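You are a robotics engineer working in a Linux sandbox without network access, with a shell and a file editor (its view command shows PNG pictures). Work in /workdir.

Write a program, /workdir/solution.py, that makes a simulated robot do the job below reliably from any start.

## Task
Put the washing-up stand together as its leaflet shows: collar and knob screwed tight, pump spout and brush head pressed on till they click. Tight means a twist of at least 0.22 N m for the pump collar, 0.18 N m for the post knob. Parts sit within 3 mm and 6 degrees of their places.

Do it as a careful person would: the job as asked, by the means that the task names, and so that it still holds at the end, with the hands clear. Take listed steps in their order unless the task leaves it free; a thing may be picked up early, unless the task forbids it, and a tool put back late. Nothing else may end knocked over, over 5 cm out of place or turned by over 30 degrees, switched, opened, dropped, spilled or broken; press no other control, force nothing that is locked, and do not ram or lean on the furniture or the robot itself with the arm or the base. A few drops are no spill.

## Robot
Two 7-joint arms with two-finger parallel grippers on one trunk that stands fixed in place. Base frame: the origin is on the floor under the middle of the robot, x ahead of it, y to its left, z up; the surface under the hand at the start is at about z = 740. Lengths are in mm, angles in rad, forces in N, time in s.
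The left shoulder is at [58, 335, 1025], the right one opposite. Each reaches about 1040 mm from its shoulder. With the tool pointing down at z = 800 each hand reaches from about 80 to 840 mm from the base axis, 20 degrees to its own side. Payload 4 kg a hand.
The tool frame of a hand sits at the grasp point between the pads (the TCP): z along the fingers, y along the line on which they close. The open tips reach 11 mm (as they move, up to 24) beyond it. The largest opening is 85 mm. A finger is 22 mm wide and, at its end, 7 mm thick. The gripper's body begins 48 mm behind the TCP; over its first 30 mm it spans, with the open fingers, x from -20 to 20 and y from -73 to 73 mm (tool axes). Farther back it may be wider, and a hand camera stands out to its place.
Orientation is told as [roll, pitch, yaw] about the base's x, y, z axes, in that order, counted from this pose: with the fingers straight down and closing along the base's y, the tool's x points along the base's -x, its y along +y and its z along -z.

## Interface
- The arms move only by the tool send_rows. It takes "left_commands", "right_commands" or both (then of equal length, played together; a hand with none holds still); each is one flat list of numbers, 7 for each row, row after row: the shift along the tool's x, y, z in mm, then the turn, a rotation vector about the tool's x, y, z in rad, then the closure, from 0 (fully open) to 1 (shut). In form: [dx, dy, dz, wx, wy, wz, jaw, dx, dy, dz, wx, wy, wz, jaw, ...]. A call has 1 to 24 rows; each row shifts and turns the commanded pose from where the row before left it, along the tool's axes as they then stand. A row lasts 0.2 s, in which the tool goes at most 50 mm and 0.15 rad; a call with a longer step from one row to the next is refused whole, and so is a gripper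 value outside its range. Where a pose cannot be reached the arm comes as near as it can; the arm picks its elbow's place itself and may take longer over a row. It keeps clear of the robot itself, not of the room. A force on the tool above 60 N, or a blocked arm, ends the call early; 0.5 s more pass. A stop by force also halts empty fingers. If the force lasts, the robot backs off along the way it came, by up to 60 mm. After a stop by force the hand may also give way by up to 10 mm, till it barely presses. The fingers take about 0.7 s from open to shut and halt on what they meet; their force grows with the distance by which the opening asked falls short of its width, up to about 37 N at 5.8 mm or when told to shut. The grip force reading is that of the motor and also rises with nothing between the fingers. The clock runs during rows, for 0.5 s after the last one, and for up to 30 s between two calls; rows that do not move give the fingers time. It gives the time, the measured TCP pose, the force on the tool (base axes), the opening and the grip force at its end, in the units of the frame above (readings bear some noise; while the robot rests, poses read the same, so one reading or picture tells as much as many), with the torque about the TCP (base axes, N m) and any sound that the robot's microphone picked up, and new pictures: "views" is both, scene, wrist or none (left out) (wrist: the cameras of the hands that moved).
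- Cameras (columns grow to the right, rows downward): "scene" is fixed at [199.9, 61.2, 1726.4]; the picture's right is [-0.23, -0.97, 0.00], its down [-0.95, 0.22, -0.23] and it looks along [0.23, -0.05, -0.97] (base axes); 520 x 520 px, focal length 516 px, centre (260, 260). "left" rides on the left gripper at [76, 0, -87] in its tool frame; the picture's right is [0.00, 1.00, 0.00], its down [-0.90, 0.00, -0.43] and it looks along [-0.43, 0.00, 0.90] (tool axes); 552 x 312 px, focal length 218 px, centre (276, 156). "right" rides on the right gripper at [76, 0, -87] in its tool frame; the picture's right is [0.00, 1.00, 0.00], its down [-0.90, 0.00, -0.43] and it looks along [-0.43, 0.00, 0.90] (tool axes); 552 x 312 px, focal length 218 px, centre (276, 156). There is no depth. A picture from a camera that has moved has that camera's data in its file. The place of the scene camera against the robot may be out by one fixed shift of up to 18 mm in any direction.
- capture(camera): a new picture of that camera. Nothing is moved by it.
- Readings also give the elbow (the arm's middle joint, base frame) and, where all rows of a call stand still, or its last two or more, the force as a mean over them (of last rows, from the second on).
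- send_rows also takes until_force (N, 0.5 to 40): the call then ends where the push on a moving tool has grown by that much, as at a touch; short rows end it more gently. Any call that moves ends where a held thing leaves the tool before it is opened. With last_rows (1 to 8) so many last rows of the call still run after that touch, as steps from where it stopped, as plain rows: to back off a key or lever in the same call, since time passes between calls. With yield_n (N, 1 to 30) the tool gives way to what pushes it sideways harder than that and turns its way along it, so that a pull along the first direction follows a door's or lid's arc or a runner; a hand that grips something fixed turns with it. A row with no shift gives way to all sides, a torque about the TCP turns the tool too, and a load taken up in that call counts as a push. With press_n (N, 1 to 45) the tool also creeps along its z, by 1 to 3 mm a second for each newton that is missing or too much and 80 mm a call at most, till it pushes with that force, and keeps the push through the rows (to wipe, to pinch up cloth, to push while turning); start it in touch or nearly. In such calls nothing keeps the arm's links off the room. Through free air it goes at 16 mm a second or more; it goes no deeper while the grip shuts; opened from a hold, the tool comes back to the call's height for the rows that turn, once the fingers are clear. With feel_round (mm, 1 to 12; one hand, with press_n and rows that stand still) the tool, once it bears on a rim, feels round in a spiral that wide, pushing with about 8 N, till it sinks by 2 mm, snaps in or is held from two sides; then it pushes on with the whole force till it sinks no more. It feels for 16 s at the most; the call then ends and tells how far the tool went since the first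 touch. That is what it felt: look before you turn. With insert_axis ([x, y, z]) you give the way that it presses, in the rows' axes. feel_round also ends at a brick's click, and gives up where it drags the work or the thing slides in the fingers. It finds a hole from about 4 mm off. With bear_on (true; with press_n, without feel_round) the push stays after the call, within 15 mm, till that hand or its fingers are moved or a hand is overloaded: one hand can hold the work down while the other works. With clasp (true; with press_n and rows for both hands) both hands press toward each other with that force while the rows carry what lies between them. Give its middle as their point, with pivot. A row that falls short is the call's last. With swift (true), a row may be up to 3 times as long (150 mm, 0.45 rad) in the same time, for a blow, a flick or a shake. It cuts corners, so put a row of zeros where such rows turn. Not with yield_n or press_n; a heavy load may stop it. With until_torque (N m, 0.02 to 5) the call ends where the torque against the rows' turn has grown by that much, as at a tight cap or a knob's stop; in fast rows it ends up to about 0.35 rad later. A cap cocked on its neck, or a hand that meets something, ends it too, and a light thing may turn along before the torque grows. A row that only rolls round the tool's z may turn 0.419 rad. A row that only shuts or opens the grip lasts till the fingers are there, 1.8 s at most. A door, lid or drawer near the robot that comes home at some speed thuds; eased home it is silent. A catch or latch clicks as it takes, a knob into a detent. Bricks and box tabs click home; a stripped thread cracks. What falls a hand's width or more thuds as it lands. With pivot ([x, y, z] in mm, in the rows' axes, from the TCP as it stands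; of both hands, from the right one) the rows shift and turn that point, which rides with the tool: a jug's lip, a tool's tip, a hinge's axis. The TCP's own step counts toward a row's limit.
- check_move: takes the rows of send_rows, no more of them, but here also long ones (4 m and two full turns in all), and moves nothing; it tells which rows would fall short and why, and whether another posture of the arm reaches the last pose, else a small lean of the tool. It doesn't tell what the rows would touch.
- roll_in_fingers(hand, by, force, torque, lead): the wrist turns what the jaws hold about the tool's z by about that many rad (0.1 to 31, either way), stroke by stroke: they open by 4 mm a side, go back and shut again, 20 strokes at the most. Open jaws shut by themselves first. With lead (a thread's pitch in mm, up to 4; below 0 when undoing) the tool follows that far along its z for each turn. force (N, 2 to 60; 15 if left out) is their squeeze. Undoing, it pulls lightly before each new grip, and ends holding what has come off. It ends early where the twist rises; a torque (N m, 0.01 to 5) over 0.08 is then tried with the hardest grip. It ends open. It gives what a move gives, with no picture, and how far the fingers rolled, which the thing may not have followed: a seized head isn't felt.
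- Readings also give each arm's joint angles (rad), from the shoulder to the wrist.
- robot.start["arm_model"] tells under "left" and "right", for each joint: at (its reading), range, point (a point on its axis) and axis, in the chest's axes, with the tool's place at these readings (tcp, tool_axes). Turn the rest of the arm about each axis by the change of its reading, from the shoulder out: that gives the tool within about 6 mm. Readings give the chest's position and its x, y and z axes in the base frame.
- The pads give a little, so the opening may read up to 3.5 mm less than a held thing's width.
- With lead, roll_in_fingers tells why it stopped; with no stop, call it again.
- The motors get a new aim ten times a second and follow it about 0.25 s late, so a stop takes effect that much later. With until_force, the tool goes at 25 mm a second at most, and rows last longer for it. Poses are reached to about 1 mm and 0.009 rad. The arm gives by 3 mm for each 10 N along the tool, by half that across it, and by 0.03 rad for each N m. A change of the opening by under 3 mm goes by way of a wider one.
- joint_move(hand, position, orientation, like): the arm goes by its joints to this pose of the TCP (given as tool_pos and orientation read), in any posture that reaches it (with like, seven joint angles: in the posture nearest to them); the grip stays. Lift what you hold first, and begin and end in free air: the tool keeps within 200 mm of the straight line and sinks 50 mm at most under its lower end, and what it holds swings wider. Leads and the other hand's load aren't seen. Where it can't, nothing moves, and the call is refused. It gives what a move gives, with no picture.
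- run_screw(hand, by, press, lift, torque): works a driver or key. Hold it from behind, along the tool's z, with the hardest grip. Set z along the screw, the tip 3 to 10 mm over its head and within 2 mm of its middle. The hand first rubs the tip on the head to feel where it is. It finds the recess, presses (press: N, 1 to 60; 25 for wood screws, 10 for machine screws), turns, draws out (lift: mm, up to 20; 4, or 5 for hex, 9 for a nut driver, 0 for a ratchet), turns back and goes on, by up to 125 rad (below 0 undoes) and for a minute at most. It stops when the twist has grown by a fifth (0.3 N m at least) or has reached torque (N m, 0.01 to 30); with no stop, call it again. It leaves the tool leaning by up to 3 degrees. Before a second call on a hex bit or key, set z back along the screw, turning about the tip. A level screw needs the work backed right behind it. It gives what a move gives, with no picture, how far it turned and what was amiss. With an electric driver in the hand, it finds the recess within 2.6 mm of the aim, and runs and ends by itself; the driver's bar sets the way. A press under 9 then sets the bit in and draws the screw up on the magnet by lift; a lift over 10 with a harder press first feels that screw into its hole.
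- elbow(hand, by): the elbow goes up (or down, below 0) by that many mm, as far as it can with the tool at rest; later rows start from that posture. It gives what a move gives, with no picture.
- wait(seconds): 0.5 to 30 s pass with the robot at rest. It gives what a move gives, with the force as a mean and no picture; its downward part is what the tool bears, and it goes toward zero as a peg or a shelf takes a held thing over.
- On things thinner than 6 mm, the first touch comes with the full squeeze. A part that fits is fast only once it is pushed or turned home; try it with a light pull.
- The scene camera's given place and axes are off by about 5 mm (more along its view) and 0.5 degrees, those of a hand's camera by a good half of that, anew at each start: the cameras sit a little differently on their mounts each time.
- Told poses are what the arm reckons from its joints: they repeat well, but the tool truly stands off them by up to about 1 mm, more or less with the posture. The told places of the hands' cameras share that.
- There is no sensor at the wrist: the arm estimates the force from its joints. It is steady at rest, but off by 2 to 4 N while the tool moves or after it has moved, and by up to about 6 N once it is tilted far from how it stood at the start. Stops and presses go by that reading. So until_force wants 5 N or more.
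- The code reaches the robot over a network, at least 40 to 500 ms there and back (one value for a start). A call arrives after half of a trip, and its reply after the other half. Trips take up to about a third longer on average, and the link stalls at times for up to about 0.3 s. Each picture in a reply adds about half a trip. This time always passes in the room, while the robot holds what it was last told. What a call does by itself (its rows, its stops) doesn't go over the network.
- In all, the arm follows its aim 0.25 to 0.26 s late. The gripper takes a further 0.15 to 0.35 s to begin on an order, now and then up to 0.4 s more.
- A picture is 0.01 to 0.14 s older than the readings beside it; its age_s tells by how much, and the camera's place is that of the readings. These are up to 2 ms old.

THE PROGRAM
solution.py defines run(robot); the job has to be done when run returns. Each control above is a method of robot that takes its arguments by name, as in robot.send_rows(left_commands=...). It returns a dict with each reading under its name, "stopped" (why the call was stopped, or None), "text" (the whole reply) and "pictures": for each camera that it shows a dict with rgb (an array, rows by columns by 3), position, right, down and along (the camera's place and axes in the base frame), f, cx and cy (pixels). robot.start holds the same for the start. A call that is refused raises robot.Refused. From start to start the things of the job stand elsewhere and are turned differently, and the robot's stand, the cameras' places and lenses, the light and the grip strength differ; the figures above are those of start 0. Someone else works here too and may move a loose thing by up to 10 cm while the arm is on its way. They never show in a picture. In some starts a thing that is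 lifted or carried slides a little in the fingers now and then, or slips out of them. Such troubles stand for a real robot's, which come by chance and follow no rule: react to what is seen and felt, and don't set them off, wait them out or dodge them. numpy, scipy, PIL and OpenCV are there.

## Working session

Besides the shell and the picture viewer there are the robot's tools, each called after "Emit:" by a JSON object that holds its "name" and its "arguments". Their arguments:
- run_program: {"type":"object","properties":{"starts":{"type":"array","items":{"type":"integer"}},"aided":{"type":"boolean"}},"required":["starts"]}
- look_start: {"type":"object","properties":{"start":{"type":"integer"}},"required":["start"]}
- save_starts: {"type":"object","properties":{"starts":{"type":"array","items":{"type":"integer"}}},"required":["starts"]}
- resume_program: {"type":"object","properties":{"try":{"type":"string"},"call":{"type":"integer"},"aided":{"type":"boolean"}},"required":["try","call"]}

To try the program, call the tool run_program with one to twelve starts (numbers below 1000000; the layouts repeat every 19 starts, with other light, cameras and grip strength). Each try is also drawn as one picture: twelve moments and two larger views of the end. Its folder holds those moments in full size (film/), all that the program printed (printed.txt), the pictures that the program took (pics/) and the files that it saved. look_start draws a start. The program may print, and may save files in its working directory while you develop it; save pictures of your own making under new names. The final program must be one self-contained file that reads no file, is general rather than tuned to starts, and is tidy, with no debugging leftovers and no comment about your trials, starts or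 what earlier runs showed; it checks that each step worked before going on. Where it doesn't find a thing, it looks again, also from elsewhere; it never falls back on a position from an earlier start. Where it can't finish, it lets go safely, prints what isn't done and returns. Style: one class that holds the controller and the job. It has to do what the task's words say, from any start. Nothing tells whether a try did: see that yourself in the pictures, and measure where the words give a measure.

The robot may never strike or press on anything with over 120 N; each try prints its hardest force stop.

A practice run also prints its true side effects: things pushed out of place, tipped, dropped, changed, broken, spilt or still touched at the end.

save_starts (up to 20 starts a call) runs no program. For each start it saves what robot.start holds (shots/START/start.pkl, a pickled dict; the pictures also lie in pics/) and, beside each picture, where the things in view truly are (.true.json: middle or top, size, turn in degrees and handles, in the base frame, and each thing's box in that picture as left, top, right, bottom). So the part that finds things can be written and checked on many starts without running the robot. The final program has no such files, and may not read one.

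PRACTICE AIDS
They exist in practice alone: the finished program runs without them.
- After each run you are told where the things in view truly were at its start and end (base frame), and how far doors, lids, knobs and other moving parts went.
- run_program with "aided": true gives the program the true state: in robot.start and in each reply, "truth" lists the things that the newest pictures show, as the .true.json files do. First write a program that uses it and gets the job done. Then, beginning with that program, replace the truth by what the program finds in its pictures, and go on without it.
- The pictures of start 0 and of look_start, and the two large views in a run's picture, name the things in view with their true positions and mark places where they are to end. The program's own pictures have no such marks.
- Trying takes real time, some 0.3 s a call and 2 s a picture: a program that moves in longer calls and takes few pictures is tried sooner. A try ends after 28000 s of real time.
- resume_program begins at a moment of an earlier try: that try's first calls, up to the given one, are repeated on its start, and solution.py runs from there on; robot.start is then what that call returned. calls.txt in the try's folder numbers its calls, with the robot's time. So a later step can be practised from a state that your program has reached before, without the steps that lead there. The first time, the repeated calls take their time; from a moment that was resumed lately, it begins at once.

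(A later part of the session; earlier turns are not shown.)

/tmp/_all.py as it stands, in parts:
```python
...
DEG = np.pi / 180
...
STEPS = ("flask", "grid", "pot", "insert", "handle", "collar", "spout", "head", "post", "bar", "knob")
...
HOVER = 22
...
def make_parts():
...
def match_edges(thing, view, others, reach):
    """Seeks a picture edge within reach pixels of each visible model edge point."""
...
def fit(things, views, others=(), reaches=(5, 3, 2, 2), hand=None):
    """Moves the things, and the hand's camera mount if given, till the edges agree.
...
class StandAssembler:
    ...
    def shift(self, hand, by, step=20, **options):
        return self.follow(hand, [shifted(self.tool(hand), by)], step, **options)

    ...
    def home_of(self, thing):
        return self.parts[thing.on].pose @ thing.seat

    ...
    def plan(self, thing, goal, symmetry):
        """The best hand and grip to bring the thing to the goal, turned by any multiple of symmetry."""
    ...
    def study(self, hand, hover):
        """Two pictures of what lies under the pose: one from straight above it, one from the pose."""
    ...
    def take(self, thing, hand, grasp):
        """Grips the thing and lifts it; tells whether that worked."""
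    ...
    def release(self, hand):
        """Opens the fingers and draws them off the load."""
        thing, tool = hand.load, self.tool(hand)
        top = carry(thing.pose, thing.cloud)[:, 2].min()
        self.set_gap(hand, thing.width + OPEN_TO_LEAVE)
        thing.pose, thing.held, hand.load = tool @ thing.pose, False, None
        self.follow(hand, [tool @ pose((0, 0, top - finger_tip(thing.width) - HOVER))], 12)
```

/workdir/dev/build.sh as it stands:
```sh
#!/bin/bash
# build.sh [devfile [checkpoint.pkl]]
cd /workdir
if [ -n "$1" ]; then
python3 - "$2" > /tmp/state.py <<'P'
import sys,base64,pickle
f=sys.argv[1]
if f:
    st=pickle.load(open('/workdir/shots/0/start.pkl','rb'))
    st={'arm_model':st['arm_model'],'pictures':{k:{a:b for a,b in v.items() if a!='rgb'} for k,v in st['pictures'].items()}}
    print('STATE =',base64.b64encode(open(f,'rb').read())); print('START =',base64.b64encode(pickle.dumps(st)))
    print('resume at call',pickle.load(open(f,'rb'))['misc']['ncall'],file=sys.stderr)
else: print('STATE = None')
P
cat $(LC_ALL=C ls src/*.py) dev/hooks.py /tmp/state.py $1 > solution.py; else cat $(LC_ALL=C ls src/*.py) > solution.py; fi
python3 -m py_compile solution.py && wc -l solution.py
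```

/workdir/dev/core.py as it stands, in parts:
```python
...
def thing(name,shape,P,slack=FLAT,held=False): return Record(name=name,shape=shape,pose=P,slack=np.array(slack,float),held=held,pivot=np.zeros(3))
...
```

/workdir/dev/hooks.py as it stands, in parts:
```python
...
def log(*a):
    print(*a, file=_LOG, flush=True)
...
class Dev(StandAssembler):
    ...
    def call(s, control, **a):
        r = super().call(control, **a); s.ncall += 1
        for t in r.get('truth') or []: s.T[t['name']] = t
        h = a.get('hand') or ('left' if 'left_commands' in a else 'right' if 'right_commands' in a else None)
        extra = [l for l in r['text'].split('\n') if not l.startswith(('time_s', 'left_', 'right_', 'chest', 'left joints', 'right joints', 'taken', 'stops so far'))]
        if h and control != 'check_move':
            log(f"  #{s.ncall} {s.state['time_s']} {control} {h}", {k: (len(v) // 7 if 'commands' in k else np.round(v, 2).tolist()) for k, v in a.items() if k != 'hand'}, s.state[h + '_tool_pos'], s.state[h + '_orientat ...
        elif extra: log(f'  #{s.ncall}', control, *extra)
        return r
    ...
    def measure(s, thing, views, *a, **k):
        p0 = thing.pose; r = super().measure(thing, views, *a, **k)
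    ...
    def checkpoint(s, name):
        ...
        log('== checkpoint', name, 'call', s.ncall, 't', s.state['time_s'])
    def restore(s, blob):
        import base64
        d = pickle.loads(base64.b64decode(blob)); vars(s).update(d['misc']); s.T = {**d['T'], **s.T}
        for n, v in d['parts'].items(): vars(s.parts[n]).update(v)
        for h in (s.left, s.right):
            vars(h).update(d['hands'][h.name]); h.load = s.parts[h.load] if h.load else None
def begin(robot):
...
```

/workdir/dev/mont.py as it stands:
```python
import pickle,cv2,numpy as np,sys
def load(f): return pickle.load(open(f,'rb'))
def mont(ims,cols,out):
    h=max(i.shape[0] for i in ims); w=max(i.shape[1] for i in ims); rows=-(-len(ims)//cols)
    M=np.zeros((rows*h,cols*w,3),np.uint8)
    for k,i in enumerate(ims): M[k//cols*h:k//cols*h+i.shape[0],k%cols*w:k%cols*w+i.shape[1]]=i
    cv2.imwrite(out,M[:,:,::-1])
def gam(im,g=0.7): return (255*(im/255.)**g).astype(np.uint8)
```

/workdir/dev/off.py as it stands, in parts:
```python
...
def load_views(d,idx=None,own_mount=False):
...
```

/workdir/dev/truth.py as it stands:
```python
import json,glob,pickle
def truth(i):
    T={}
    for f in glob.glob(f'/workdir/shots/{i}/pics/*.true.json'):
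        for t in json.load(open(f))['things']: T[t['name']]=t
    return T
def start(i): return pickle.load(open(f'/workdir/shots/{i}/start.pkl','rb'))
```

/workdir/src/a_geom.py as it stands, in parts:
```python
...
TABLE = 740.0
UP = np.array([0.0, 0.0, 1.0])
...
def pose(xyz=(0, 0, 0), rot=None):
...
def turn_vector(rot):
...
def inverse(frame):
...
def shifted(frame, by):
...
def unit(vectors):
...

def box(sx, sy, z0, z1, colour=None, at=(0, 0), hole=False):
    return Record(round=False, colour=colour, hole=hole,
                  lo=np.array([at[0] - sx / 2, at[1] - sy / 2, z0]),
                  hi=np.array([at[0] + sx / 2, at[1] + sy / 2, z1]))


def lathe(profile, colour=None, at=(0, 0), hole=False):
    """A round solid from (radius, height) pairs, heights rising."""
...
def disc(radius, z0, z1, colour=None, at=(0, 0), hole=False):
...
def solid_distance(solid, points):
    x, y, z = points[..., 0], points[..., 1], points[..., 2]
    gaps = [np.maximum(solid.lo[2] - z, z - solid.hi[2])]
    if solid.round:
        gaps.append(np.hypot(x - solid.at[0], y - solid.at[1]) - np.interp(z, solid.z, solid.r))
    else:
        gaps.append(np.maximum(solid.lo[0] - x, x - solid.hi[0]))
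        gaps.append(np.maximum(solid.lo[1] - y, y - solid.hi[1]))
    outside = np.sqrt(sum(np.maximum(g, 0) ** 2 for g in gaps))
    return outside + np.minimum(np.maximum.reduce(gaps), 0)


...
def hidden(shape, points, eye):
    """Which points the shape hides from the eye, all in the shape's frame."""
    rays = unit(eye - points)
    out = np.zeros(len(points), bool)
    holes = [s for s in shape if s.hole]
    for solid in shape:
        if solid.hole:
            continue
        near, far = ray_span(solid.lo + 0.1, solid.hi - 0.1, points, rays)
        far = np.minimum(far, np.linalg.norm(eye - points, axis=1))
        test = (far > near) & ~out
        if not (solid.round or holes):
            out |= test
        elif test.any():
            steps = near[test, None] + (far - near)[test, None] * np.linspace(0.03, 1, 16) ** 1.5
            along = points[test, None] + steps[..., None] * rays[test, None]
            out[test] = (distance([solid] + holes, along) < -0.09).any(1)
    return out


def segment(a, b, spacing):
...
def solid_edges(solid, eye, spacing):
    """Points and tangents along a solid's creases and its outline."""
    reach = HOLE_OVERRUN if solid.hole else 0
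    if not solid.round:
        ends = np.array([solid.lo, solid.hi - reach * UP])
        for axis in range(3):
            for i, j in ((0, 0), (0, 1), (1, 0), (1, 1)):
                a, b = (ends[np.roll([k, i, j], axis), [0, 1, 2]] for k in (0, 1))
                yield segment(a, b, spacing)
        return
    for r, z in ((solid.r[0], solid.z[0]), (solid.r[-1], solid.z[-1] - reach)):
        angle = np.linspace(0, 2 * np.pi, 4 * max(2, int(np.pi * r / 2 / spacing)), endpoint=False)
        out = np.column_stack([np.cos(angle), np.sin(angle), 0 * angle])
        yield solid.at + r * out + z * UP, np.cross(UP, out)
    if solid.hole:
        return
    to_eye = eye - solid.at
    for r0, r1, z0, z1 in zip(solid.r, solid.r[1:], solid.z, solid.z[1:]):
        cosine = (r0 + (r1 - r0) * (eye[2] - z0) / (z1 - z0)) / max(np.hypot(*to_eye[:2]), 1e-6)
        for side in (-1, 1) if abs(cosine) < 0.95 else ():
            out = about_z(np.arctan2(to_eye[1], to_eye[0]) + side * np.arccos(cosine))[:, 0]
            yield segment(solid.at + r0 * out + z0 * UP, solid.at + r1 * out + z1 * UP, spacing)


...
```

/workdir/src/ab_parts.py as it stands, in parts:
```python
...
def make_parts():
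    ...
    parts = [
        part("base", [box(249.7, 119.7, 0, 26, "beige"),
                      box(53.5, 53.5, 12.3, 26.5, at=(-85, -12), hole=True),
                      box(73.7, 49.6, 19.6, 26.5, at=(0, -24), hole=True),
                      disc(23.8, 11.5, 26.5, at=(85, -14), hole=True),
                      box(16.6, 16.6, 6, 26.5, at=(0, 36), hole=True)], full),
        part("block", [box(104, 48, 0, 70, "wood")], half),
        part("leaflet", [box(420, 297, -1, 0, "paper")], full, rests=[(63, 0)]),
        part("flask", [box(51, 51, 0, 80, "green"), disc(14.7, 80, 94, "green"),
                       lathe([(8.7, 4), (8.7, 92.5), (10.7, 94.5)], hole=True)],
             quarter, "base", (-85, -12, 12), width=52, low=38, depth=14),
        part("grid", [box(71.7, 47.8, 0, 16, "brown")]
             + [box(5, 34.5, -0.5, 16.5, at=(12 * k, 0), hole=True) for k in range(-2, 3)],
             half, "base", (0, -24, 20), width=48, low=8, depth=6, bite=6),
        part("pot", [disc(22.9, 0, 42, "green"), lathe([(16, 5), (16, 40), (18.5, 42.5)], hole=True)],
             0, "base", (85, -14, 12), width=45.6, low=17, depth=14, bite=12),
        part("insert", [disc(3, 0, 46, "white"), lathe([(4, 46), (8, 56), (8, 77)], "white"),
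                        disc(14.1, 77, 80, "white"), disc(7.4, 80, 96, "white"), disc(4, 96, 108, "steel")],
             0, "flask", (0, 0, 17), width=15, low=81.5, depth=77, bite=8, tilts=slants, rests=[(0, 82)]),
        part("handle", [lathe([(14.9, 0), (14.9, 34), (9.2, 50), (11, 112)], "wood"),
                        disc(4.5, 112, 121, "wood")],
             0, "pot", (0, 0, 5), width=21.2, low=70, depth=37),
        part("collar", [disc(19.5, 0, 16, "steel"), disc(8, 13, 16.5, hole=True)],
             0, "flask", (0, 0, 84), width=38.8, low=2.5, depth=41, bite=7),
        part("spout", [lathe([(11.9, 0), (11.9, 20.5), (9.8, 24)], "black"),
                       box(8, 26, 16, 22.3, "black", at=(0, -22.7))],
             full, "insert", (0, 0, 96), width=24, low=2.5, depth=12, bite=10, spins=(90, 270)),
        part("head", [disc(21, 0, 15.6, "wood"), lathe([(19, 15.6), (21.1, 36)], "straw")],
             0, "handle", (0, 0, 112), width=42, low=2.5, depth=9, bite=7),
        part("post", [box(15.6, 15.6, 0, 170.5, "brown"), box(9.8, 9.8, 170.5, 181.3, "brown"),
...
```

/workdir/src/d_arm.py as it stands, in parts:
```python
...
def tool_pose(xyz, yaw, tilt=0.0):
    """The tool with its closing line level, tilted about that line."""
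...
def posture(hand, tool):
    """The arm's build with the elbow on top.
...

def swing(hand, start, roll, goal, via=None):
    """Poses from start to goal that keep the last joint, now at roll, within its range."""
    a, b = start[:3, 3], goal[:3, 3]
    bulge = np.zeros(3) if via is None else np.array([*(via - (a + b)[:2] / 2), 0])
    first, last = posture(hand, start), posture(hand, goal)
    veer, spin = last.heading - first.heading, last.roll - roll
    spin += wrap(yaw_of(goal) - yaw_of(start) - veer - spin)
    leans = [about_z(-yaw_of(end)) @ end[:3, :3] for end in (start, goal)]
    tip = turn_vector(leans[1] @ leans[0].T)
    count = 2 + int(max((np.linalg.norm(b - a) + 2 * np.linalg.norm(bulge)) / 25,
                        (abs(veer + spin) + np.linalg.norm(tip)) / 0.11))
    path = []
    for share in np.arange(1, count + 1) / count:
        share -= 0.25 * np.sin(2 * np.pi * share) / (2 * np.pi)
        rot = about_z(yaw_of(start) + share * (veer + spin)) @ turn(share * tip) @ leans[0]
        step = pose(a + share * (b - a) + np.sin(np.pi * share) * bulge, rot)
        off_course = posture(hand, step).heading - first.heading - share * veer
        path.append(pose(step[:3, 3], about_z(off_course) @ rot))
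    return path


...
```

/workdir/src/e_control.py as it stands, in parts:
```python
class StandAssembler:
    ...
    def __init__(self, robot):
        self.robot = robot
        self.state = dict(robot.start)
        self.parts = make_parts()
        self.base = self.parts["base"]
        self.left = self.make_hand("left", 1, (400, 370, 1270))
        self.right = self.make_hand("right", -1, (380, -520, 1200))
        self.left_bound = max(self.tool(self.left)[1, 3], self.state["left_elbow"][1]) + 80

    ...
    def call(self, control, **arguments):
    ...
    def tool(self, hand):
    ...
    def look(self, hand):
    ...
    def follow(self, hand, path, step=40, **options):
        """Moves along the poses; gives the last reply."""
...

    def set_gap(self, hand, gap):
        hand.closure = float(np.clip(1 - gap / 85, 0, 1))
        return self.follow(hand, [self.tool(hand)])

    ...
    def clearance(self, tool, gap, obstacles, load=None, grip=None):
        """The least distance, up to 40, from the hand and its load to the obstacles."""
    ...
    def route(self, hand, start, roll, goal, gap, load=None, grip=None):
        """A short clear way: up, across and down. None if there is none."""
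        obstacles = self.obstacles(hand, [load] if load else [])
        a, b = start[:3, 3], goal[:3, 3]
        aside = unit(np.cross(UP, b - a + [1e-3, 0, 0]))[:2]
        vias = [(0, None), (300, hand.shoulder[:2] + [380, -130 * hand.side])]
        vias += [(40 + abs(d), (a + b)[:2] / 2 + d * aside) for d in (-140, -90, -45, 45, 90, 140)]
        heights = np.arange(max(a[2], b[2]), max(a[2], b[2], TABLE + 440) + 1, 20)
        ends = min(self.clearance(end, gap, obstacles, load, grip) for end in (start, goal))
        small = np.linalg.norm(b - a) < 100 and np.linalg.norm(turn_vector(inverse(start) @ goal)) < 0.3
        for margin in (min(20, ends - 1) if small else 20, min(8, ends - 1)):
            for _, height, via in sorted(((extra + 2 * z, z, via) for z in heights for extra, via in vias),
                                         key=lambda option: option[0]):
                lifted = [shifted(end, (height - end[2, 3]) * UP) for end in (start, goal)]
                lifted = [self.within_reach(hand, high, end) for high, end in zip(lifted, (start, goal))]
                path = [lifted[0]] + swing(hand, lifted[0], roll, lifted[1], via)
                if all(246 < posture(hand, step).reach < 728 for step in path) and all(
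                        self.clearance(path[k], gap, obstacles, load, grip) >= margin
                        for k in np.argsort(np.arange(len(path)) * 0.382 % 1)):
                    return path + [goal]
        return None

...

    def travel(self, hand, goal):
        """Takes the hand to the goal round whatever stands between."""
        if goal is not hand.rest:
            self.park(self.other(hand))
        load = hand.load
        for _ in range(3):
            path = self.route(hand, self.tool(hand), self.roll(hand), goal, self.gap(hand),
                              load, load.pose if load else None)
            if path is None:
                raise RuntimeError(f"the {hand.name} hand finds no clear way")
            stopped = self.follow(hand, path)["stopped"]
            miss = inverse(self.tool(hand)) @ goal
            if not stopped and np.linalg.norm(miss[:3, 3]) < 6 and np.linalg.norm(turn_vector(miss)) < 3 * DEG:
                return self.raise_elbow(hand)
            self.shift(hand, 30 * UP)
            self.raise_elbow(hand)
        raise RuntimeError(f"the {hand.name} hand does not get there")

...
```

```bash
cd /workdir; ls runs | tail -1; grep '^@' runs/014*/log.txt | tr -s ' ' | paste - - -
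```

```text
014_start19
@ wait [0. 0. 0.] [0. 0. 0.]	@ wait [0. 0. 0.] [0. 0. 0.]	@ zero [0. 0. 0.] [0. 0. 0.]
@ zero [0. 0. 0.] [0. 0. 0.]	@ zero [-0.1 0. 0. ] [0. 0. 0.]	@ x+ 0.2 [0. 0. 0.] [0. 0. 0.]
@ x+ 0.4 [ 1. -0.5 -0.1] [0. 0. 0.]	@ x+ 0.6 [ 0.9 -0.4 -0. ] [0. 0. 0.]	@ x+ 0.8 [ 1.8 0.4 -0.1] [0. 0. 0.]
@ x+ 1.0 [ 1.7 0.3 -0. ] [0. 0. 0.]	@ x+ 1.2 [ 1.7 0.3 -0. ] [0. 0. 0.]	@ x+ 1.4 [ 1.7 0.3 -0. ] [0. 0. 0.]
@ wait [ 1.7 0.3 -0. ] [0. 0. 0.]	@ wait [ 1.7 0.3 -0. ] [0. 0. 0.]	@ x- 1.2 [ 1.7 0.3 -0. ] [0. 0. 0.]
@ x- 1.0 [ 1.7 0.3 -0. ] [0. 0. 0.]	@ x- 0.8 [ 1.7 0.3 -0. ] [0. 0. 0.]	@ x- 0.6 [ 1.7 0.3 -0. ] [0. 0. 0.]
@ x- 0.4 [ 1.7 0.3 -0. ] [0. 0. 0.]	@ x- 0.2 [ 1. -0.2 -0. ] [-0. 2. -1.]	@ x- -0.0 [ 1. -0.1 0.3] [0. 0. 0.]
@ down [ 0.7 -0.3 3.8] [0. 0. 0.]	@ wait [ 0.8 -0.2 3.7] [0. 0. 0.]	@ up [ 0.8 -0.1 0.2] [-0. 2. 0.]
@ down [ 0.7 -0.2 3.9] [0. 0. 0.]	@ wait [ 0.8 -0.1 3.7] [0. 0. 0.]	@ up [ 0.6 -0.2 0.2] [-0. 2. 0.]
@ down [ 0.4 -0.2 3.9] [0. 0. 0.]	@ wait [ 0.4 -0.1 3.8] [0. 0. 0.]	@ up [ 0.4 -0.5 0.3] [0. 0. 0.]
@ z1 [ 0.2 -0.7 1.7] [0. 0. 0.]	@ z1 [ 0.3 -0.6 2.2] [-0. 2. 0.]	@ z1 [ 0.4 -0.6 2.4] [0. 0. 0.]
@ z1 [ 0.6 -0.4 3.7] [0. 0. 0.]	@ z1 [ 0.4 -0.4 5. ] [0. 0. 0.]	@ z1 [ 0.5 -0.6 5.9] [0. 0. 0.]
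```

```bash
cd /workdir && python3 - <<'E'
p='/workdir/src/a_geom.py'; s=open(p).read()
s=s.replace('''def box(sx, sy, z0, z1, colour=None, at=(0, 0), hole=False):
    return Record(round=False, colour=colour, hole=hole,''','''def box(sx, sy, z0, z1, colour=None, at=(0, 0), hole=False, fillet=0):
    return Record(round=False, colour=colour, hole=hole, fillet=fillet,''')
s=s.replace('''    outside = np.sqrt(sum(np.maximum(g, 0) ** 2 for g in gaps))
    return outside + np.minimum(np.maximum.reduce(gaps), 0)''','''    outside = np.sqrt(sum(np.maximum(g + solid.fillet, 0) ** 2 for g in gaps))
    return outside + np.minimum(np.maximum.reduce(gaps), -solid.fillet)''')
s=s.replace("if not (solid.round or holes):","if not (solid.round or solid.fillet or holes):")
s=s.replace('''        ends = np.array([solid.lo, solid.hi - reach * UP])''','''        ends = np.array([solid.lo + solid.fillet, solid.hi - solid.fillet - reach * UP])''')
s=s.replace('''                yield segment(a, b, spacing)
        return''','''                out = unit(np.cross(b - a, eye - a)) if solid.fillet else 0
                for offset in {solid.fillet, -solid.fillet}:
                    yield segment(a + offset * out, b + offset * out, spacing)
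        return''')
open(p,'w').write(s)
p='/workdir/src/e_control.py'; s=open(p).read()
a=s.index("        heights = np.arange(max(a[2], b[2])"); b=s.index("    def travel(")
s=s[:a]+'''        heights = np.arange(min(max(a[2], b[2]), TABLE + 300), TABLE + 441, 20)
        ends = min(self.clearance(end, gap, obstacles, load, grip) for end in (start, goal))
        small = np.linalg.norm(b - a) < 100 and np.linalg.norm(turn_vector(inverse(start) @ goal)) < 0.3
        for margin in (min(20, ends - 1) if small else 20, min(8, ends - 1)):
            for _, height, via in sorted(((extra + 2 * z, z, via) for z in heights for extra, via in vias),
                                         key=lambda option: option[0]):
                lifted = [raised(hand, end, height) for end in (start, goal)]
                path = [lifted[0]] + swing(hand, lifted[0], roll, lifted[1], via)
                if all(reachable(hand, step) for step in path[1:-1]) and all(
                        self.clearance(path[k], gap, obstacles, load, grip) >= margin
                        for k in np.argsort(np.arange(len(path)) * 0.382 % 1)):
                    return path + [goal]
        return None

'''+s[b:]
open(p,'w').write(s)
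p='/workdir/src/d_arm.py'; s=open(p).read()
s=s.replace('''def swing(''','''def reachable(hand, tool):
    arm = posture(hand, tool)
    return 246 < arm.reach < 726 and arm.bend < 2.03


def raised(hand, tool, height):
    """The pose lifted to that height, or as near to it as the arm reaches."""
    for lift in np.arange(height - tool[2, 3], 0, -5):
        if reachable(hand, shifted(tool, lift * UP)):
            return shifted(tool, lift * UP)
    return tool


def swing(''')
open(p,'w').write(s)
E
cat > dev/dimf.py <<'E'
exec(open('/workdir/dev/off.py').read())
from scipy.optimize import least_squares
def dimfit(name,groups,mk,x0,zfree=0.3):
    """groups: list of view lists, each with its own pose"""
    P=make_parts(); x=np.array(x0,float); G=[]
    for vs in groups:
        Q=make_parts()
        for n,(po,held,_) in vs[-1].rec['parts'].items(): Q[n].pose=po; Q[n].held=held
        G.append((vs,Q[name],[q for q in Q.values() if q.pose is not None and q.name!=name]))
    def cost(x):
        c=0;w=0
        for vs,t0,o in G:
            t=copy(t0); t.shape=mk(*x); t.slack=np.array([5,5,0,0,0,.1*bool(t.symmetry)])
            if not t.held and abs(t.pose[2,3]-TABLE)<2: t.pose=pose([*t.pose[:2,3],TABLE],t.pose[:3,:3])
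            fit([t],vs,o,(3,2))
            for v in vs:
                m=match_edges(t,v,o,2)
                if m: c+=np.sum(m.weight*m.clear*(1-np.exp(-.5*(m.miss/.7)**2))); w+=np.sum(m.weight*m.clear)
        return c/w
    best=cost(x); print(name,'start',round(best,3))
    for st in (.8,.4,.2):
        for rep in range(2):
            for i in range(len(x)):
                for sg in (1,-1):
                    y=x.copy(); y[i]+=sg*st; c=cost(y)
                    if c<best-1e-3: x,best=y,c; break
    print(name,x,round(best,3)); return x
E
python3 - <<'E'
exec(open('/workdir/dev/dimf.py').read())
h=Record(shoulder=np.array([58,335,1025.]))
print(posture(h,tool_pose((505,137,1227),np.pi)).bend,posture(h,tool_pose((400,370,1270),np.pi)).bend); h.shoulder[1]*=-1; print(posture(h,tool_pose((380,-520,1200),np.pi)).bend)
vs,_=load_views('/workdir/runs/013_start19',[24,25,26,29],True)
dimfit('flask',[vs[:2],vs[2:3],vs[3:]],lambda w,f,h,r,h2,rb,rc:[box(w,w,0,h,'green',fillet=f),disc(r,h,h2,'green'),lathe([(rb,4),(rb,h2-1.5),(rc,h2+.5)],hole=True)],[52,3,80,14.7,94,8.7,10.7])
E
grep -n "1270\|1269" runs/013_start19/log.txt | head -3 | cut -c1-200; python3 -c "
import pickle; s=pickle.load(open('shots/0/start.pkl','rb')); print(s['arm_model']['left']['range'], s['arm_model']['left']['point'])"
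```

```text
2.0577266710670052 2.0249321253634647
1.79021566496761
flask start 0.3
flask [51.2  3.2 79.6 14.9 94.4  7.9 10.7] 0.19
19:  #23 54.1 send_rows left {'left_commands': 18} [400.4, 370.9, 1270.1] [0.005, -0.002, 3.136] F [-0.5, -0.4, 0.9] gap 85.1 el 335.0
[[-3.05433, 3.05433], [-2.19911, 2.19911], [-3.05433, 3.05433], [0.03491, 2.53073], [-3.05433, 3.05433], [-2.04204, 2.04204], [-3.05433, 3.05433]] [[60.0, 330.0, -128.4], [58.3, 335.1, 0.0], [107.1, 358.6, 203.4], [156.8, 369.9, 407.6], [355.5, 317.9, 371.4], [457.0, 294.5, 352.6], [456.8, 294.3, 185.2]]
```

```bash
cd /workdir && python3 - <<'E'
p='/workdir/src/ab_parts.py'; s=open(p).read()
s=s.replace('''box(51, 51, 0, 80, "green"), disc(14.7, 80, 94, "green"),
                       lathe([(8.7, 4), (8.7, 92.5), (10.7, 94.5)], hole=True)]''','''box(51.3, 51.3, 0, 79.8, "green", fillet=3), disc(14.9, 79.8, 94, "green"),
                       lathe([(8.3, 4), (8.3, 92.5), (10.7, 94.5)], hole=True)]''')
open(p,'w').write(s)
p='/workdir/src/e_control.py'; s=open(p).read()
s=s.replace("(400, 370, 1270)","(420, 370, 1250)")
s=s.replace('''    def set_gap(''','''    def press(self, hand, force, seconds, **options):
        """Pushes straight down with that force."""
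        rows = [0, 0, 0, 0, 0, 0, hand.closure] * round(seconds / 0.2)
        return self.call("send_rows", **{hand.name + "_commands": rows}, press_n=force,
                         insert_axis=(-UP @ self.tool(hand)[:3, :3]).tolist(), **options)

    def set_gap(''')
open(p,'w').write(s)
p='/workdir/dev/hooks.py'; s=open(p).read()
s=s.replace("vars(h).update(d['hands'][h.name]);","d['hands'][h.name].pop('rest'); vars(h).update(d['hands'][h.name]);")
s=s.replace('''log(f"  #{s.ncall} {s.state['time_s']} {control} {h}", {k: (len(v) // 7 if 'commands' in k else np.round(v, 2).tolist()) for k, v in a.items() if k != 'hand'}, s.state[h + '_tool_pos'], s.state[h + '_orientation'], 'F', s.state[h + '_force'], 'gap', s.state[h + '_finger_gap'], 'el', s.state[h + '_elbow'][1], *extra)''',
'''log(f"  #{s.ncall} {s.state['time_s']:.0f}s {control.replace('send_rows', '')} {h[0]}", *[(f'{len(v) // 7}r' if 'commands' in k else f'{k}={v}') for k, v in a.items() if k not in ('hand', 'insert_axis')], '|', *s.state[h + '_tool_pos'], '|', *(np.degrees(s.state[h + '_orientation']).round(1)), 'F', *np.round(s.state[h + '_force']).astype(int), 'Tz', s.state[h + '_torque'][2], 'g', s.state[h + '_finger_gap'], 'el', round(s.state[h + '_elbow'][1]), *[e.replace("the force on the tool changed by as much as was asked; the commanded pose now lies on the row's line, as far along as the tool got", 'TOUCH') for e in extra])''')
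open(p,'w').write(s)
E
cat > dev/x_a.py <<'E'
def put(s, thing, hand, turn_, off=(0,0,0)):
    parent = s.parts[thing.on]
    aim = lambda up: shifted(s.home_of(thing) @ turn_, up * UP + off) @ inverse(thing.pose)
    left = lambda: (s.tool(hand) @ thing.pose)[:3, 3] - s.home_of(thing)[:3, 3]
    views = s.study(hand, aim(thing.depth + HOVER))
    s.measure(parent, views)
    s.follow(hand, [aim(thing.depth + 3)], 10)
    s.checkpoint(thing.name + '_over')
    s.press(hand, 7, 2); log('left', left())
    if thing.name in ('insert','handle'): s.press(hand, 7, 3); log('left', left())
    if left()[2] > 3 and thing.name != 'collar':
        s.press(hand, 8, 1, feel_round=3); log('left', left())
def run(robot):
    s = begin(robot)
    try:
        for n in STEPS[1:6]:
            p = s.parts[n]; pl = s.plan(p, s.home_of(p), p.symmetry)
            log('plan', n, pl.hand.name, pl.cost)
            assert s.take(p, pl.hand, pl.grasp)
            log('grip', (p.pose @ pl.grasp)[:3, 3], turn_vector(p.pose @ pl.grasp) / DEG)
            put(s, p, pl.hand, pl.turn, (1.5,1,0) if n=='pot' else (0,0,0))
            if n == 'collar': s.checkpoint('collar_on'); break
            s.release(pl.hand)
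            p.pose[2, 3] = s.home_of(p)[2, 3]; s.measure(p, [s.look(pl.hand)]); s.checkpoint(n)
    except Exception: log(traceback.format_exc()); print('EXC')
E
dev/build.sh dev/x_a.py runs/013_start19/cp_flask.pkl
```

```text
1102 solution.py
resume at call 112
```

Emit:
{"name": "resume_program", "arguments": {"try": "013_start19", "call": 112, "aided": true}}

```text
start 19: the program ran to its end; ended at 514 s after 152 calls; force stops 0; side effects: wu collar is still touched; picture: runs/015_start19/film.png
truly, at the start (base frame, mm): stand base middle [516.0, 54.0, 753.0], turned -90.0 degrees; soap flask middle [506.0, 309.0, 787.0], turned 169.0 degrees; pump insert middle [516.0, -165.0, 798.0], turned -91.0 degrees; sponge grid middle [385.0, 175.0, 748.0], turned -154.0 degrees; brush pot middle [626.0, -131.0, 761.0], turned 124.0 degrees; brush handle middle [644.0, -211.0, 801.0], turned -10.0 degrees; square post middle [515.0, -221.0, 867.0], turned -91.0 degrees; cloth bar middle [411.0, -69.0, 753.0], turned -97.0 degrees; pump collar middle [622.0, 328.0, 748.0], turned -6.0 degrees; pump spout middle [391.0, 299.0, 752.0], turned 85.0 degrees; brush head middle [337.0, -44.0, 758.0], turned 32.0 degrees; post knob middle [661.0, -44.0, 749.0], turned -98.0 degrees; packing block middle [516.0, -193.0, 775.0], turned -91.0 degrees; link piece middle [645.0, -295.0, 747.0], turned -90.0 degrees
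truly, at the end (base frame, mm): stand base middle [516.0, 54.0, 753.0], turned -90.0 degrees; soap flask middle [503.0, 139.0, 799.0], turned -179.0 degrees; pump insert middle [503.0, 139.0, 822.0], turned -78.0 degrees; sponge grid middle [492.0, 53.0, 768.0], turned -89.0 degrees; brush pot middle [504.0, -32.0, 773.0], turned 103.0 degrees; brush handle middle [504.0, -32.0, 820.0], turned 5.0 degrees; square post middle [515.0, -221.0, 867.0], turned -91.0 degrees; cloth bar middle [411.0, -69.0, 753.0], turned -97.0 degrees; pump collar middle [504.0, 139.0, 875.0], turned -21.0 degrees; pump spout middle [391.0, 299.0, 752.0], turned 85.0 degrees; brush head middle [337.0, -44.0, 758.0], turned 32.0 degrees; post knob middle [661.0, -44.0, 749.0], turned -98.0 degrees; stand leaflet middle [829.0, 121.0, 873.0], turned -87.0 degrees; packing block middle [516.0, -193.0, 775.0], turned -91.0 degrees
```

```bash
cd /workdir; cat > dev/l.sh <<'E'
#!/bin/bash
# brief log: drop plain moves
grep -vE '^  view|el -?[0-9]+$' /workdir/runs/$1*/log.txt | cut -c1-${2:-330} | tr -s ' '
E
chmod +x dev/l.sh; dev/l.sh 015; grep press_n runs/015*/log.txt | cut -c1-120
```

```text
plan grid right 5.540622195446353
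measure grid True [30, 31] moved [ 0.04 -0.67 -0.16] belief [0.85, 0.91] at [384.77 175.04 747.84] yaw 25.8 lean 0.0 | true [385.0, 175.0, 748.0] -154.0 0
measure grid True [32] moved [ 0.1 0.35 -0.09] belief [0.9] at [384.87 175.39 747.75] yaw 26.2 lean 0.0 | true [385.0, 176.0, 748.0] -154.0 0
grip [ 0.33 0.18 -0.06] [ 0.17 0.06 -0.17]
 #133 272s elbow r by=100 | 523.2 -12.3 816.4 | 0.1 -0.2 -90.5 F 0 -2 1 Tz 0.04 g 47.9 el -183 right hand out of reach, approached as far as the arm can: row 1
measure base True [33, 34] moved [ 0.46 0.28 -0.39] belief [0.83, 0.87] at [516.36 53.42 752.72] yaw -89.7 lean 0.0 | true [516.0, 54.0, 753.0] -90.0 0
== checkpoint grid_over call 139 t 279.0
left [-0.28 -0.32 -0.07]
measure grid True [35] moved [ 0.01 -0.01 -0.03] belief [0.97] at [492.09 52.95 767.69] yaw 90.6 lean 0.1 | true [492.0, 53.0, 768.0] -89.0 0
== checkpoint grid call 144 t 286.0
plan pot right 5.460204816757692
measure pot True [36, 37] moved [-0.44 -0.25 -0.37] belief [0.59, 0.6] at [ 626.19 -131.64 760.63] yaw -12.4 lean 0.0 | true [626.0, -131.0, 761.0] 124.0 0
measure pot True [38] moved [-0.01 0.12 -0.17] belief [0.53] at [ 626.18 -131.51 760.46] yaw -12.4 lean 0.0 | true [626.0, -131.0, 761.0] 124.0 0
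grip [ 0.11 -0.19 -0.17] [ 0.17 0.29 -0.22]
measure base True [39, 40] moved [-0.09 -0.08 0.03] belief [0.92, 0.87] at [516.26 53.34 752.74] yaw -89.8 lean 0.0 | true [516.0, 54.0, 753.0] -90.0 0
== checkpoint pot_over call 167 t 317.0
left [ 0.88 1.28 11.51]
 #169 324s r 5r press_n=8 feel_round=3 | 503.1 -32.0 790.1 | 0.2 -0.5 -135.0 F 0 -1 1 Tz -0.04 g 45.6 el -163 the right tool went since the first touch: [-0.4, -1.4, -11.5] stopped in row 5 (right hand): it sank and bears again, or is held from two sides; the commanded pose is now the measured one
left [ 0.39 -0.21 -0.09]
measure pot True [41] moved [ 0.1 -0.26 -0.26] belief [0.53] at [503.1 -32.11 772.49] yaw -29.8 lean 0.2 | true [503.0, -32.0, 773.0] 106.0 0
== checkpoint pot call 173 t 328.2
plan insert left 7.053172081618619
 #179 348s elbow l by=100 | 439.7 -134.3 897.5 | 0.1 9.8 135.6 F 2 1 1 Tz 0.18 g 39.5 el 146 left hand out of reach, approached as far as the arm can: row 1
measure insert True [42, 43] moved [0.33 0.46 0.06] belief [0.87, 0.77] at [ 516.53 -164.77 798.06] yaw 90.4 lean 0.0 | true [516.0, -165.0, 798.0] -91.0 0
measure insert True [44] moved [ 0.55 0.19 -0.02] belief [0.67] at [ 517.08 -164.58 798.04] yaw 90.4 lean 0.0 | true [516.0, -165.0, 798.0] -91.0 0
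grip [ 0.05 -0.26 0.37] [-0.45 -0.03 0.26]
measure flask True [45, 46] moved [-0.44 0.19 -0.11] belief [0.81, 0.78] at [504.03 138.83 798.86] yaw 90.0 lean 0.1 | true [504.0, 139.0, 799.0] 180.0 0
== checkpoint insert_over call 200 t 374.6
left [ 0.23 0.93 62.08]
left [-0.17 0.99 26.88]
 #203 400s l 5r press_n=8 feel_round=3 | 500.3 141.3 875.5 | 0.1 10.2 165.7 F 0 -3 8 Tz 0.11 g 14.8 el 264 the left tool went since the first touch: [-0.7, 1.3, 0.0]
left [-0.74 1.03 -1.01]
measure insert True [47] moved [-0.32 -1.05 0.02] belief [0.79] at [502.93 139.26 822.88] yaw 120.3 lean 0.5 | true [503.0, 139.0, 822.0] -78.0 0
== checkpoint insert call 207 t 404.5
plan handle right 1.5602610607099483
measure handle True [48, 49] moved [-0.25 -0.01 -0.08] belief [0.52, 0.67] at [ 644.11 -211.57 800.42] yaw 14.6 lean 0.0 | true [644.0, -211.0, 801.0] -10.0 0
measure handle True [50] moved [ 0.01 -0.35 -0.29] belief [0.7] at [ 644.13 -211.92 800.13] yaw 14.6 lean 0.0 | true [644.0, -212.0, 801.0] -10.0 0
grip [ 0.68 -0.11 -0.51] [-0.23 0.17 0.32]
measure pot True [51, 52] moved [0.07 0.14 0. ] belief [0.61, 0.56] at [503.17 -31.97 772.49] yaw -29.8 lean 0.2 | true [503.0, -32.0, 773.0] 106.0 0
== checkpoint handle_over call 231 t 442.6
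left [-1.13 -0.08 24.84]
left [-0.79 0.12 3.84]
 #234 466s r 5r press_n=8 feel_round=3 | 503.8 -34.0 853.8 | -0.5 0.4 -149.6 F 0 4 7 Tz 0.11 g 21.3 el -175 the right tool went since the first touch: [1.3, -1.9, -0.2]
left [ 1.77 -0.66 3.76]
measure handle True [53] moved [-1.75 0.61 -0.02] belief [0.57] at [502.78 -32.64 816.97] yaw 30.1 lean 0.6 | true [504.0, -32.0, 820.0] 5.0 0
== checkpoint handle call 238 t 471.0
plan collar left 3.0915779064543596
measure collar True [54, 55] moved [-0.24 -0.12 -0.35] belief [0.89, 0.83] at [621.99 328.07 747.65] yaw 0.4 lean 0.0 | true [622.0, 328.0, 748.0] -6.0 0
measure collar True [56] moved [-0.76 0.15 -0.21] belief [0.85] at [621.23 328.22 747.44] yaw 0.4 lean 0.0 | true [622.0, 328.0, 748.0] -6.0 0
grip [-0.38 -0.03 -0.21] [-0. 0. 0.01]
measure flask True [57, 58] moved [-0.71 0.17 -0.26] belief [0.82, 0.81] at [503.32 139. 798.61] yaw 90.6 lean 0.1 | true [503.0, 139.0, 799.0] -179.0 0
== checkpoint collar_over call 263 t 511.3
left [ 0.25 0.25 30.33]
== checkpoint collar_on call 264 t 514.1
  #140 282s  r 10r press_n=7 | 491.9 52.6 788.8 | 0.2 0.0 -89.5 F 1 -2 6 Tz 0.08 g 47.9 el -138
  #168 320s  r 10r press_n=7 | 503.4 -30.7 801.7 | 0.2 -0.1 -135.3 F 0 -1 5 Tz 0.04 g 45.6 el -166
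  #169 324s  r 5r press_n=8 feel_round=3 | 503.1 -32.0 790.1 | 0.2 -0.5 -135.0 F 0 -1 1 Tz -0.04 g 45.6 el -163 the righ
  #201 377s  l 10r press_n=7 | 501.3 140.0 938.6 | -0.5 10.0 165.3 F 0 1 0 Tz 0.05 g 14.8 el 277
  #202 381s  l 15r press_n=7 | 500.8 140.1 903.4 | -0.5 10.1 165.2 F 2 0 0 Tz 0.26 g 14.8 el 269
  #203 400s  l 5r press_n=8 feel_round=3 | 500.3 141.3 875.5 | 0.1 10.2 165.7 F 0 -3 8 Tz 0.11 g 14.8 el 264 the left to
  #232 445s  r 10r press_n=7 | 501.7 -32.2 874.9 | -0.1 -0.4 -149.1 F 1 -1 1 Tz 0.1 g 21.3 el -174
  #233 449s  r 15r press_n=7 | 502.2 -31.9 853.9 | -0.1 -0.5 -149.1 F 1 -2 7 Tz 0.04 g 21.3 el -169
  #234 466s  r 5r press_n=8 feel_round=3 | 503.8 -34.0 853.8 | -0.5 0.4 -149.6 F 0 4 7 Tz 0.11 g 21.3 el -175 the right 
  #264 514s  l 10r press_n=7 | 504.0 139.4 890.8 | 0.2 -0.1 -179.5 F 1 1 2 Tz 0.05 g 38.9 el 250
```

```bash
cd /workdir && tail -2 runs/015_start19/calls.txt | cut -c1-150; python3 -c "
import sys; sys.path.insert(0,'dev')
from truth import *
for n,t in truth(0).items(): print(n,t['size'],end='; ')"
python3 - <<'E'
p='/workdir/src/ab_parts.py'; s=open(p).read()
s=s.replace('"flask", (0, 0, 17)','"flask", (0, 0, 16)').replace('depth=77','depth=78').replace('"pot", (0, 0, 5), width=21.2, low=70, depth=37','"pot", (0, 0, 7), width=21.2, low=70, depth=35')
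open(p,'w').write(s)
E
cat > dev/x_c.py <<'E'
def run(robot):
    s = begin(robot)
    try:
        h = s.left; p = s.parts['collar']
        left = lambda: log('left', (s.tool(h) @ p.pose)[:3, 3] - s.home_of(p)[:3, 3])
        s.shift(h, -18 * UP, 3, until_force=6); left()
        s.press(h, 7, 2.4); left()
        s.look(h); log(s.T['pump collar']); s.checkpoint('collar_down')
        for k in range(3):
            r = s.call('roll_in_fingers', hand='left', by=7, force=20, torque=0.3, lead=2); left()
            s.look(h); log(s.T['pump collar'], s.T['stand base'], s.T['soap flask'])
            log({k: v for k, v in r.items() if not k.startswith(('right', 'chest', 'pictures', 'truth', 'text'))})
            if r['stopped']: break
    except Exception: log(traceback.format_exc()); print('EXC')
E
dev/build.sh dev/x_c.py runs/015_start19/cp_collar_on.pkl
```

```text
263 511.3 s send_rows
264 514.1 s send_rows
stand base [250.0, 120.0, 26.0]; soap flask [52.0, 52.0, 94.0]; pump insert [28.0, 28.0, 108.0]; sponge grid [72.0, 48.0, 16.0]; brush pot [46.0, 46.0, 42.0]; brush handle [30.0, 30.0, 121.0]; square post [16.0, 16.0, 194.0]; cloth bar [150.0, 22.0, 26.0]; pump collar [39.0, 39.0, 16.0]; pump spout [24.0, 48.0, 24.0]; brush head [43.0, 43.0, 36.0]; post knob [27.0, 27.0, 19.0]; packing block [104.0, 48.0, 70.0]; link piece [28.0, 18.0, 14.0]; power block [41.0, 28.0, 22.0]; 1091 solution.py
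resume at call 264
```

Emit:
{"name": "resume_program", "arguments": {"try": "015_start19", "call": 264, "aided": true}}

```text
start 19: the program ran to its end; ended at 627 s after 14 calls; force stops 0; side effects: none; picture: runs/016_start19/film.png
truly, at the start (base frame, mm): stand base middle [516.0, 54.0, 753.0], turned -90.0 degrees; soap flask middle [506.0, 309.0, 787.0], turned 169.0 degrees; pump insert middle [516.0, -165.0, 798.0], turned -91.0 degrees; sponge grid middle [385.0, 175.0, 748.0], turned -154.0 degrees; brush pot middle [626.0, -131.0, 761.0], turned 124.0 degrees; brush handle middle [644.0, -211.0, 801.0], turned -10.0 degrees; square post middle [515.0, -221.0, 867.0], turned -91.0 degrees; cloth bar middle [411.0, -69.0, 753.0], turned -97.0 degrees; pump collar middle [622.0, 328.0, 748.0], turned -6.0 degrees; pump spout middle [391.0, 299.0, 752.0], turned 85.0 degrees; brush head middle [337.0, -44.0, 758.0], turned 32.0 degrees; post knob middle [661.0, -44.0, 749.0], turned -98.0 degrees; packing block middle [516.0, -193.0, 775.0], turned -91.0 degrees; link piece middle [645.0, -295.0, 747.0], turned -90.0 degrees
truly, at the end (base frame, mm): stand base middle [516.0, 54.0, 753.0], turned -90.0 degrees; soap flask middle [504.0, 139.0, 799.0], turned -179.0 degrees; pump insert middle [504.0, 138.0, 822.0], turned -55.0 degrees; sponge grid middle [492.0, 53.0, 768.0], turned -89.0 degrees; brush pot middle [503.0, -32.0, 773.0], turned 105.0 degrees; brush handle middle [503.0, -32.0, 820.0], turned 5.0 degrees; square post middle [515.0, -221.0, 867.0], turned -91.0 degrees; cloth bar middle [411.0, -69.0, 753.0], turned -97.0 degrees; pump collar middle [504.0, 139.0, 844.0], turned -33.0 degrees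; pump spout middle [391.0, 299.0, 752.0], turned 85.0 degrees; brush head middle [337.0, -44.0, 758.0], turned 32.0 degrees; post knob middle [661.0, -44.0, 749.0], turned -98.0 degrees; stand leaflet middle [829.0, 121.0, 873.0], turned -87.0 degrees; packing block middle [516.0, -193.0, 775.0], turned -91.0 degrees
```

```bash
cd /workdir; cut -c1-900 runs/016*/log.txt; python3 dev/show.py 015 36,38,44,50,51,53,56,57,58 2 3 "(140,0,410,290)"
```

```text
  #266 518s  l 6r until_force=6 | 506.9 138.2 877.1 | 0.3 0.1 -178.7 F 0 0 2 Tz 0.15 g 38.9 el 246 stopped in row 6 (left hand): TOUCH
left [ 3.25 -1.   16.63]
  #267 520s  l 12r press_n=7 | 507.1 138.5 873.9 | 0.2 0.1 -178.7 F -1 0 7 Tz 0.12 g 38.9 el 245
left [ 3.45 -0.65 13.43]
  view 59 left
{'name': 'pump collar', 'centre': [506.0, 138.0, 854.0], 'size': [39.0, 39.0, 16.0], 'yaw': -20.0, 'tilt': 2, 'foot_top_z': [845.0, 863.0]}
== checkpoint collar_down call 269 t 521.8
  #270 546s roll_in_fingers l by=7 force=20 torque=0.3 lead=2 | 504.2 139.4 869.0 | -0.3 -0.4 -39.8 F 0 0 0 Tz 0.04 g 58.0 el 390 fingers rolled: 6.999 strokes: 3
left [ 1.21 -0.14  8.53]
  view 60 left
{'name': 'pump collar', 'centre': [504.0, 139.0, 849.0], 'size': [39.0, 39.0, 16.0], 'yaw': -61.0, 'tilt': 0, 'foot_top_z': [841.0, 857.0]} {'name': 'stand base', 'centre': [516.0, 54.0, 753.0], 'size': [250.0, 120.0, 26.0], 'yaw': -90.0, 'tilt': 0, 'foot_top_z': [740.0, 766.0]} {'name': 'soap flask', 'centre': [504.0, 139.0, 799.0], 'size': [52.0, 52.0, 94.0], 'yaw': 179.0, 'tilt': 0, 'foot_top_z': [752.0, 846.0]}
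{'stopped': None, 'time_s': 546.3, 'left_tool_pos': [504.2, 139.4, 869.0], 'left_orientation': [-0.005, -0.007, -0.695], 'left_force': [0.0, -0.4, 0.2], 'left_mean force': [-0.21, -0.53, 0.57], 'left_torque': [0.12, -0.15, 0.04], 'left_finger_gap': 58.0, 'left_gripper_force': 0.0, 'left_joint angles': [-0.169, 0.834, -1.002, 1.625, 0.763, 1.112, 2.801], 'left_elbow': [362.1, 390.2, 1311.0], 'fingers rolled': 6.999, 'strokes': 3}
  #273 592s roll_in_fingers l by=7 force=20 torque=0.3 lead=2 | 503.9 139.4 867.5 | 0.5 0.6 99.2 F 1 1 3 Tz 0.07 g 58.0 el 297 fingers rolled: 6.999 strokes: 4
left [0.36 0.43 7.03]
  view 61 left
{'name': 'pump collar', 'centre': [504.0, 138.0, 846.0], 'size': [39.0, 39.0, 16.0], 'yaw': -102.0, 'tilt': 0, 'foot_top_z': [838.0, 854.0]} {'name': 'stand base', 'centre': [516.0, 54.0, 753.0], 'size': [250.0, 120.0, 26.0], 'yaw': -90.0, 'tilt': 0, 'foot_top_z': [740.0, 766.0]} {'name': 'soap flask', 'centre': [504.0, 138.0, 799.0], 'size': [52.0, 52.0, 94.0], 'yaw': 179.0, 'tilt': 0, 'foot_top_z': [752.0, 846.0]}
{'stopped': None, 'time_s': 592.1, 'left_tool_pos': [503.9, 139.4, 867.5], 'left_orientation': [0.009, 0.01, 1.731], 'left_force': [0.6, 1.4, 2.6], 'left_mean force': [0.72, 1.19, 2.29], 'left_torque': [-0.28, -0.03, 0.07], 'left_finger_gap': 58.0, 'left_gripper_force': 0.1, 'left_joint angles': [0.157, 0.637, -0.375, 1.632, 0.26, 0.925, 0.787], 'left_elbow': [306.0, 297.0, 1365.0], 'fingers rolled': 6.999, 'strokes': 4}
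  #276 626s roll_in_fingers l by=7 force=20 torque=0.3 lead=2 | 505.0 140.0 867.2 | 0.2 0.9 39.9 F 0 0 1 Tz -0.07 g 57.7 el 337 fingers rolled: 5.096 strokes: 4 stopped: the twist at the wrist rose to the torque asked for
left [1.63 0.95 6.73]
  view 62 left
{'name': 'pump collar', 'centre': [504.0, 139.0, 844.0], 'size': [39.0, 39.0, 16.0], 'yaw': -33.0, 'tilt': 0, 'foot_top_z': [836.0, 852.0]} {'name': 'stand base', 'centre': [516.0, 54.0, 753.0], 'size': [250.0, 120.0, 26.0], 'yaw': -90.0, 'tilt': 0, 'foot_top_z': [740.0, 766.0]} {'name': 'soap flask', 'centre': [504.0, 139.0, 799.0], 'size': [52.0, 52.0, 94.0], 'yaw': -179.0, 'tilt': 0, 'foot_top_z': [752.0, 846.0]}
{'stopped': 'the twist at the wrist rose to the torque asked for', 'time_s': 625.6, 'left_tool_pos': [505.0, 140.0, 867.2], 'left_orientation': [0.003, 0.016, 0.696], 'left_force': [0.1, -0.2, 0.9], 'left_mean force': [0.33, -0.32, 0.91], 'left_torque': [-0.08, 0.05, -0.07], 'left_finger_gap': 57.7, 'left_gripper_force': 0.1, 'left_joint angles': [0.0, 0.707, -0.646, 1.613, 0.469, 0.991, 1.651], 'left_elbow': [330.1, 336.8, 1347.1], 'fingers rolled': 5.096, 'strokes': 4}
```

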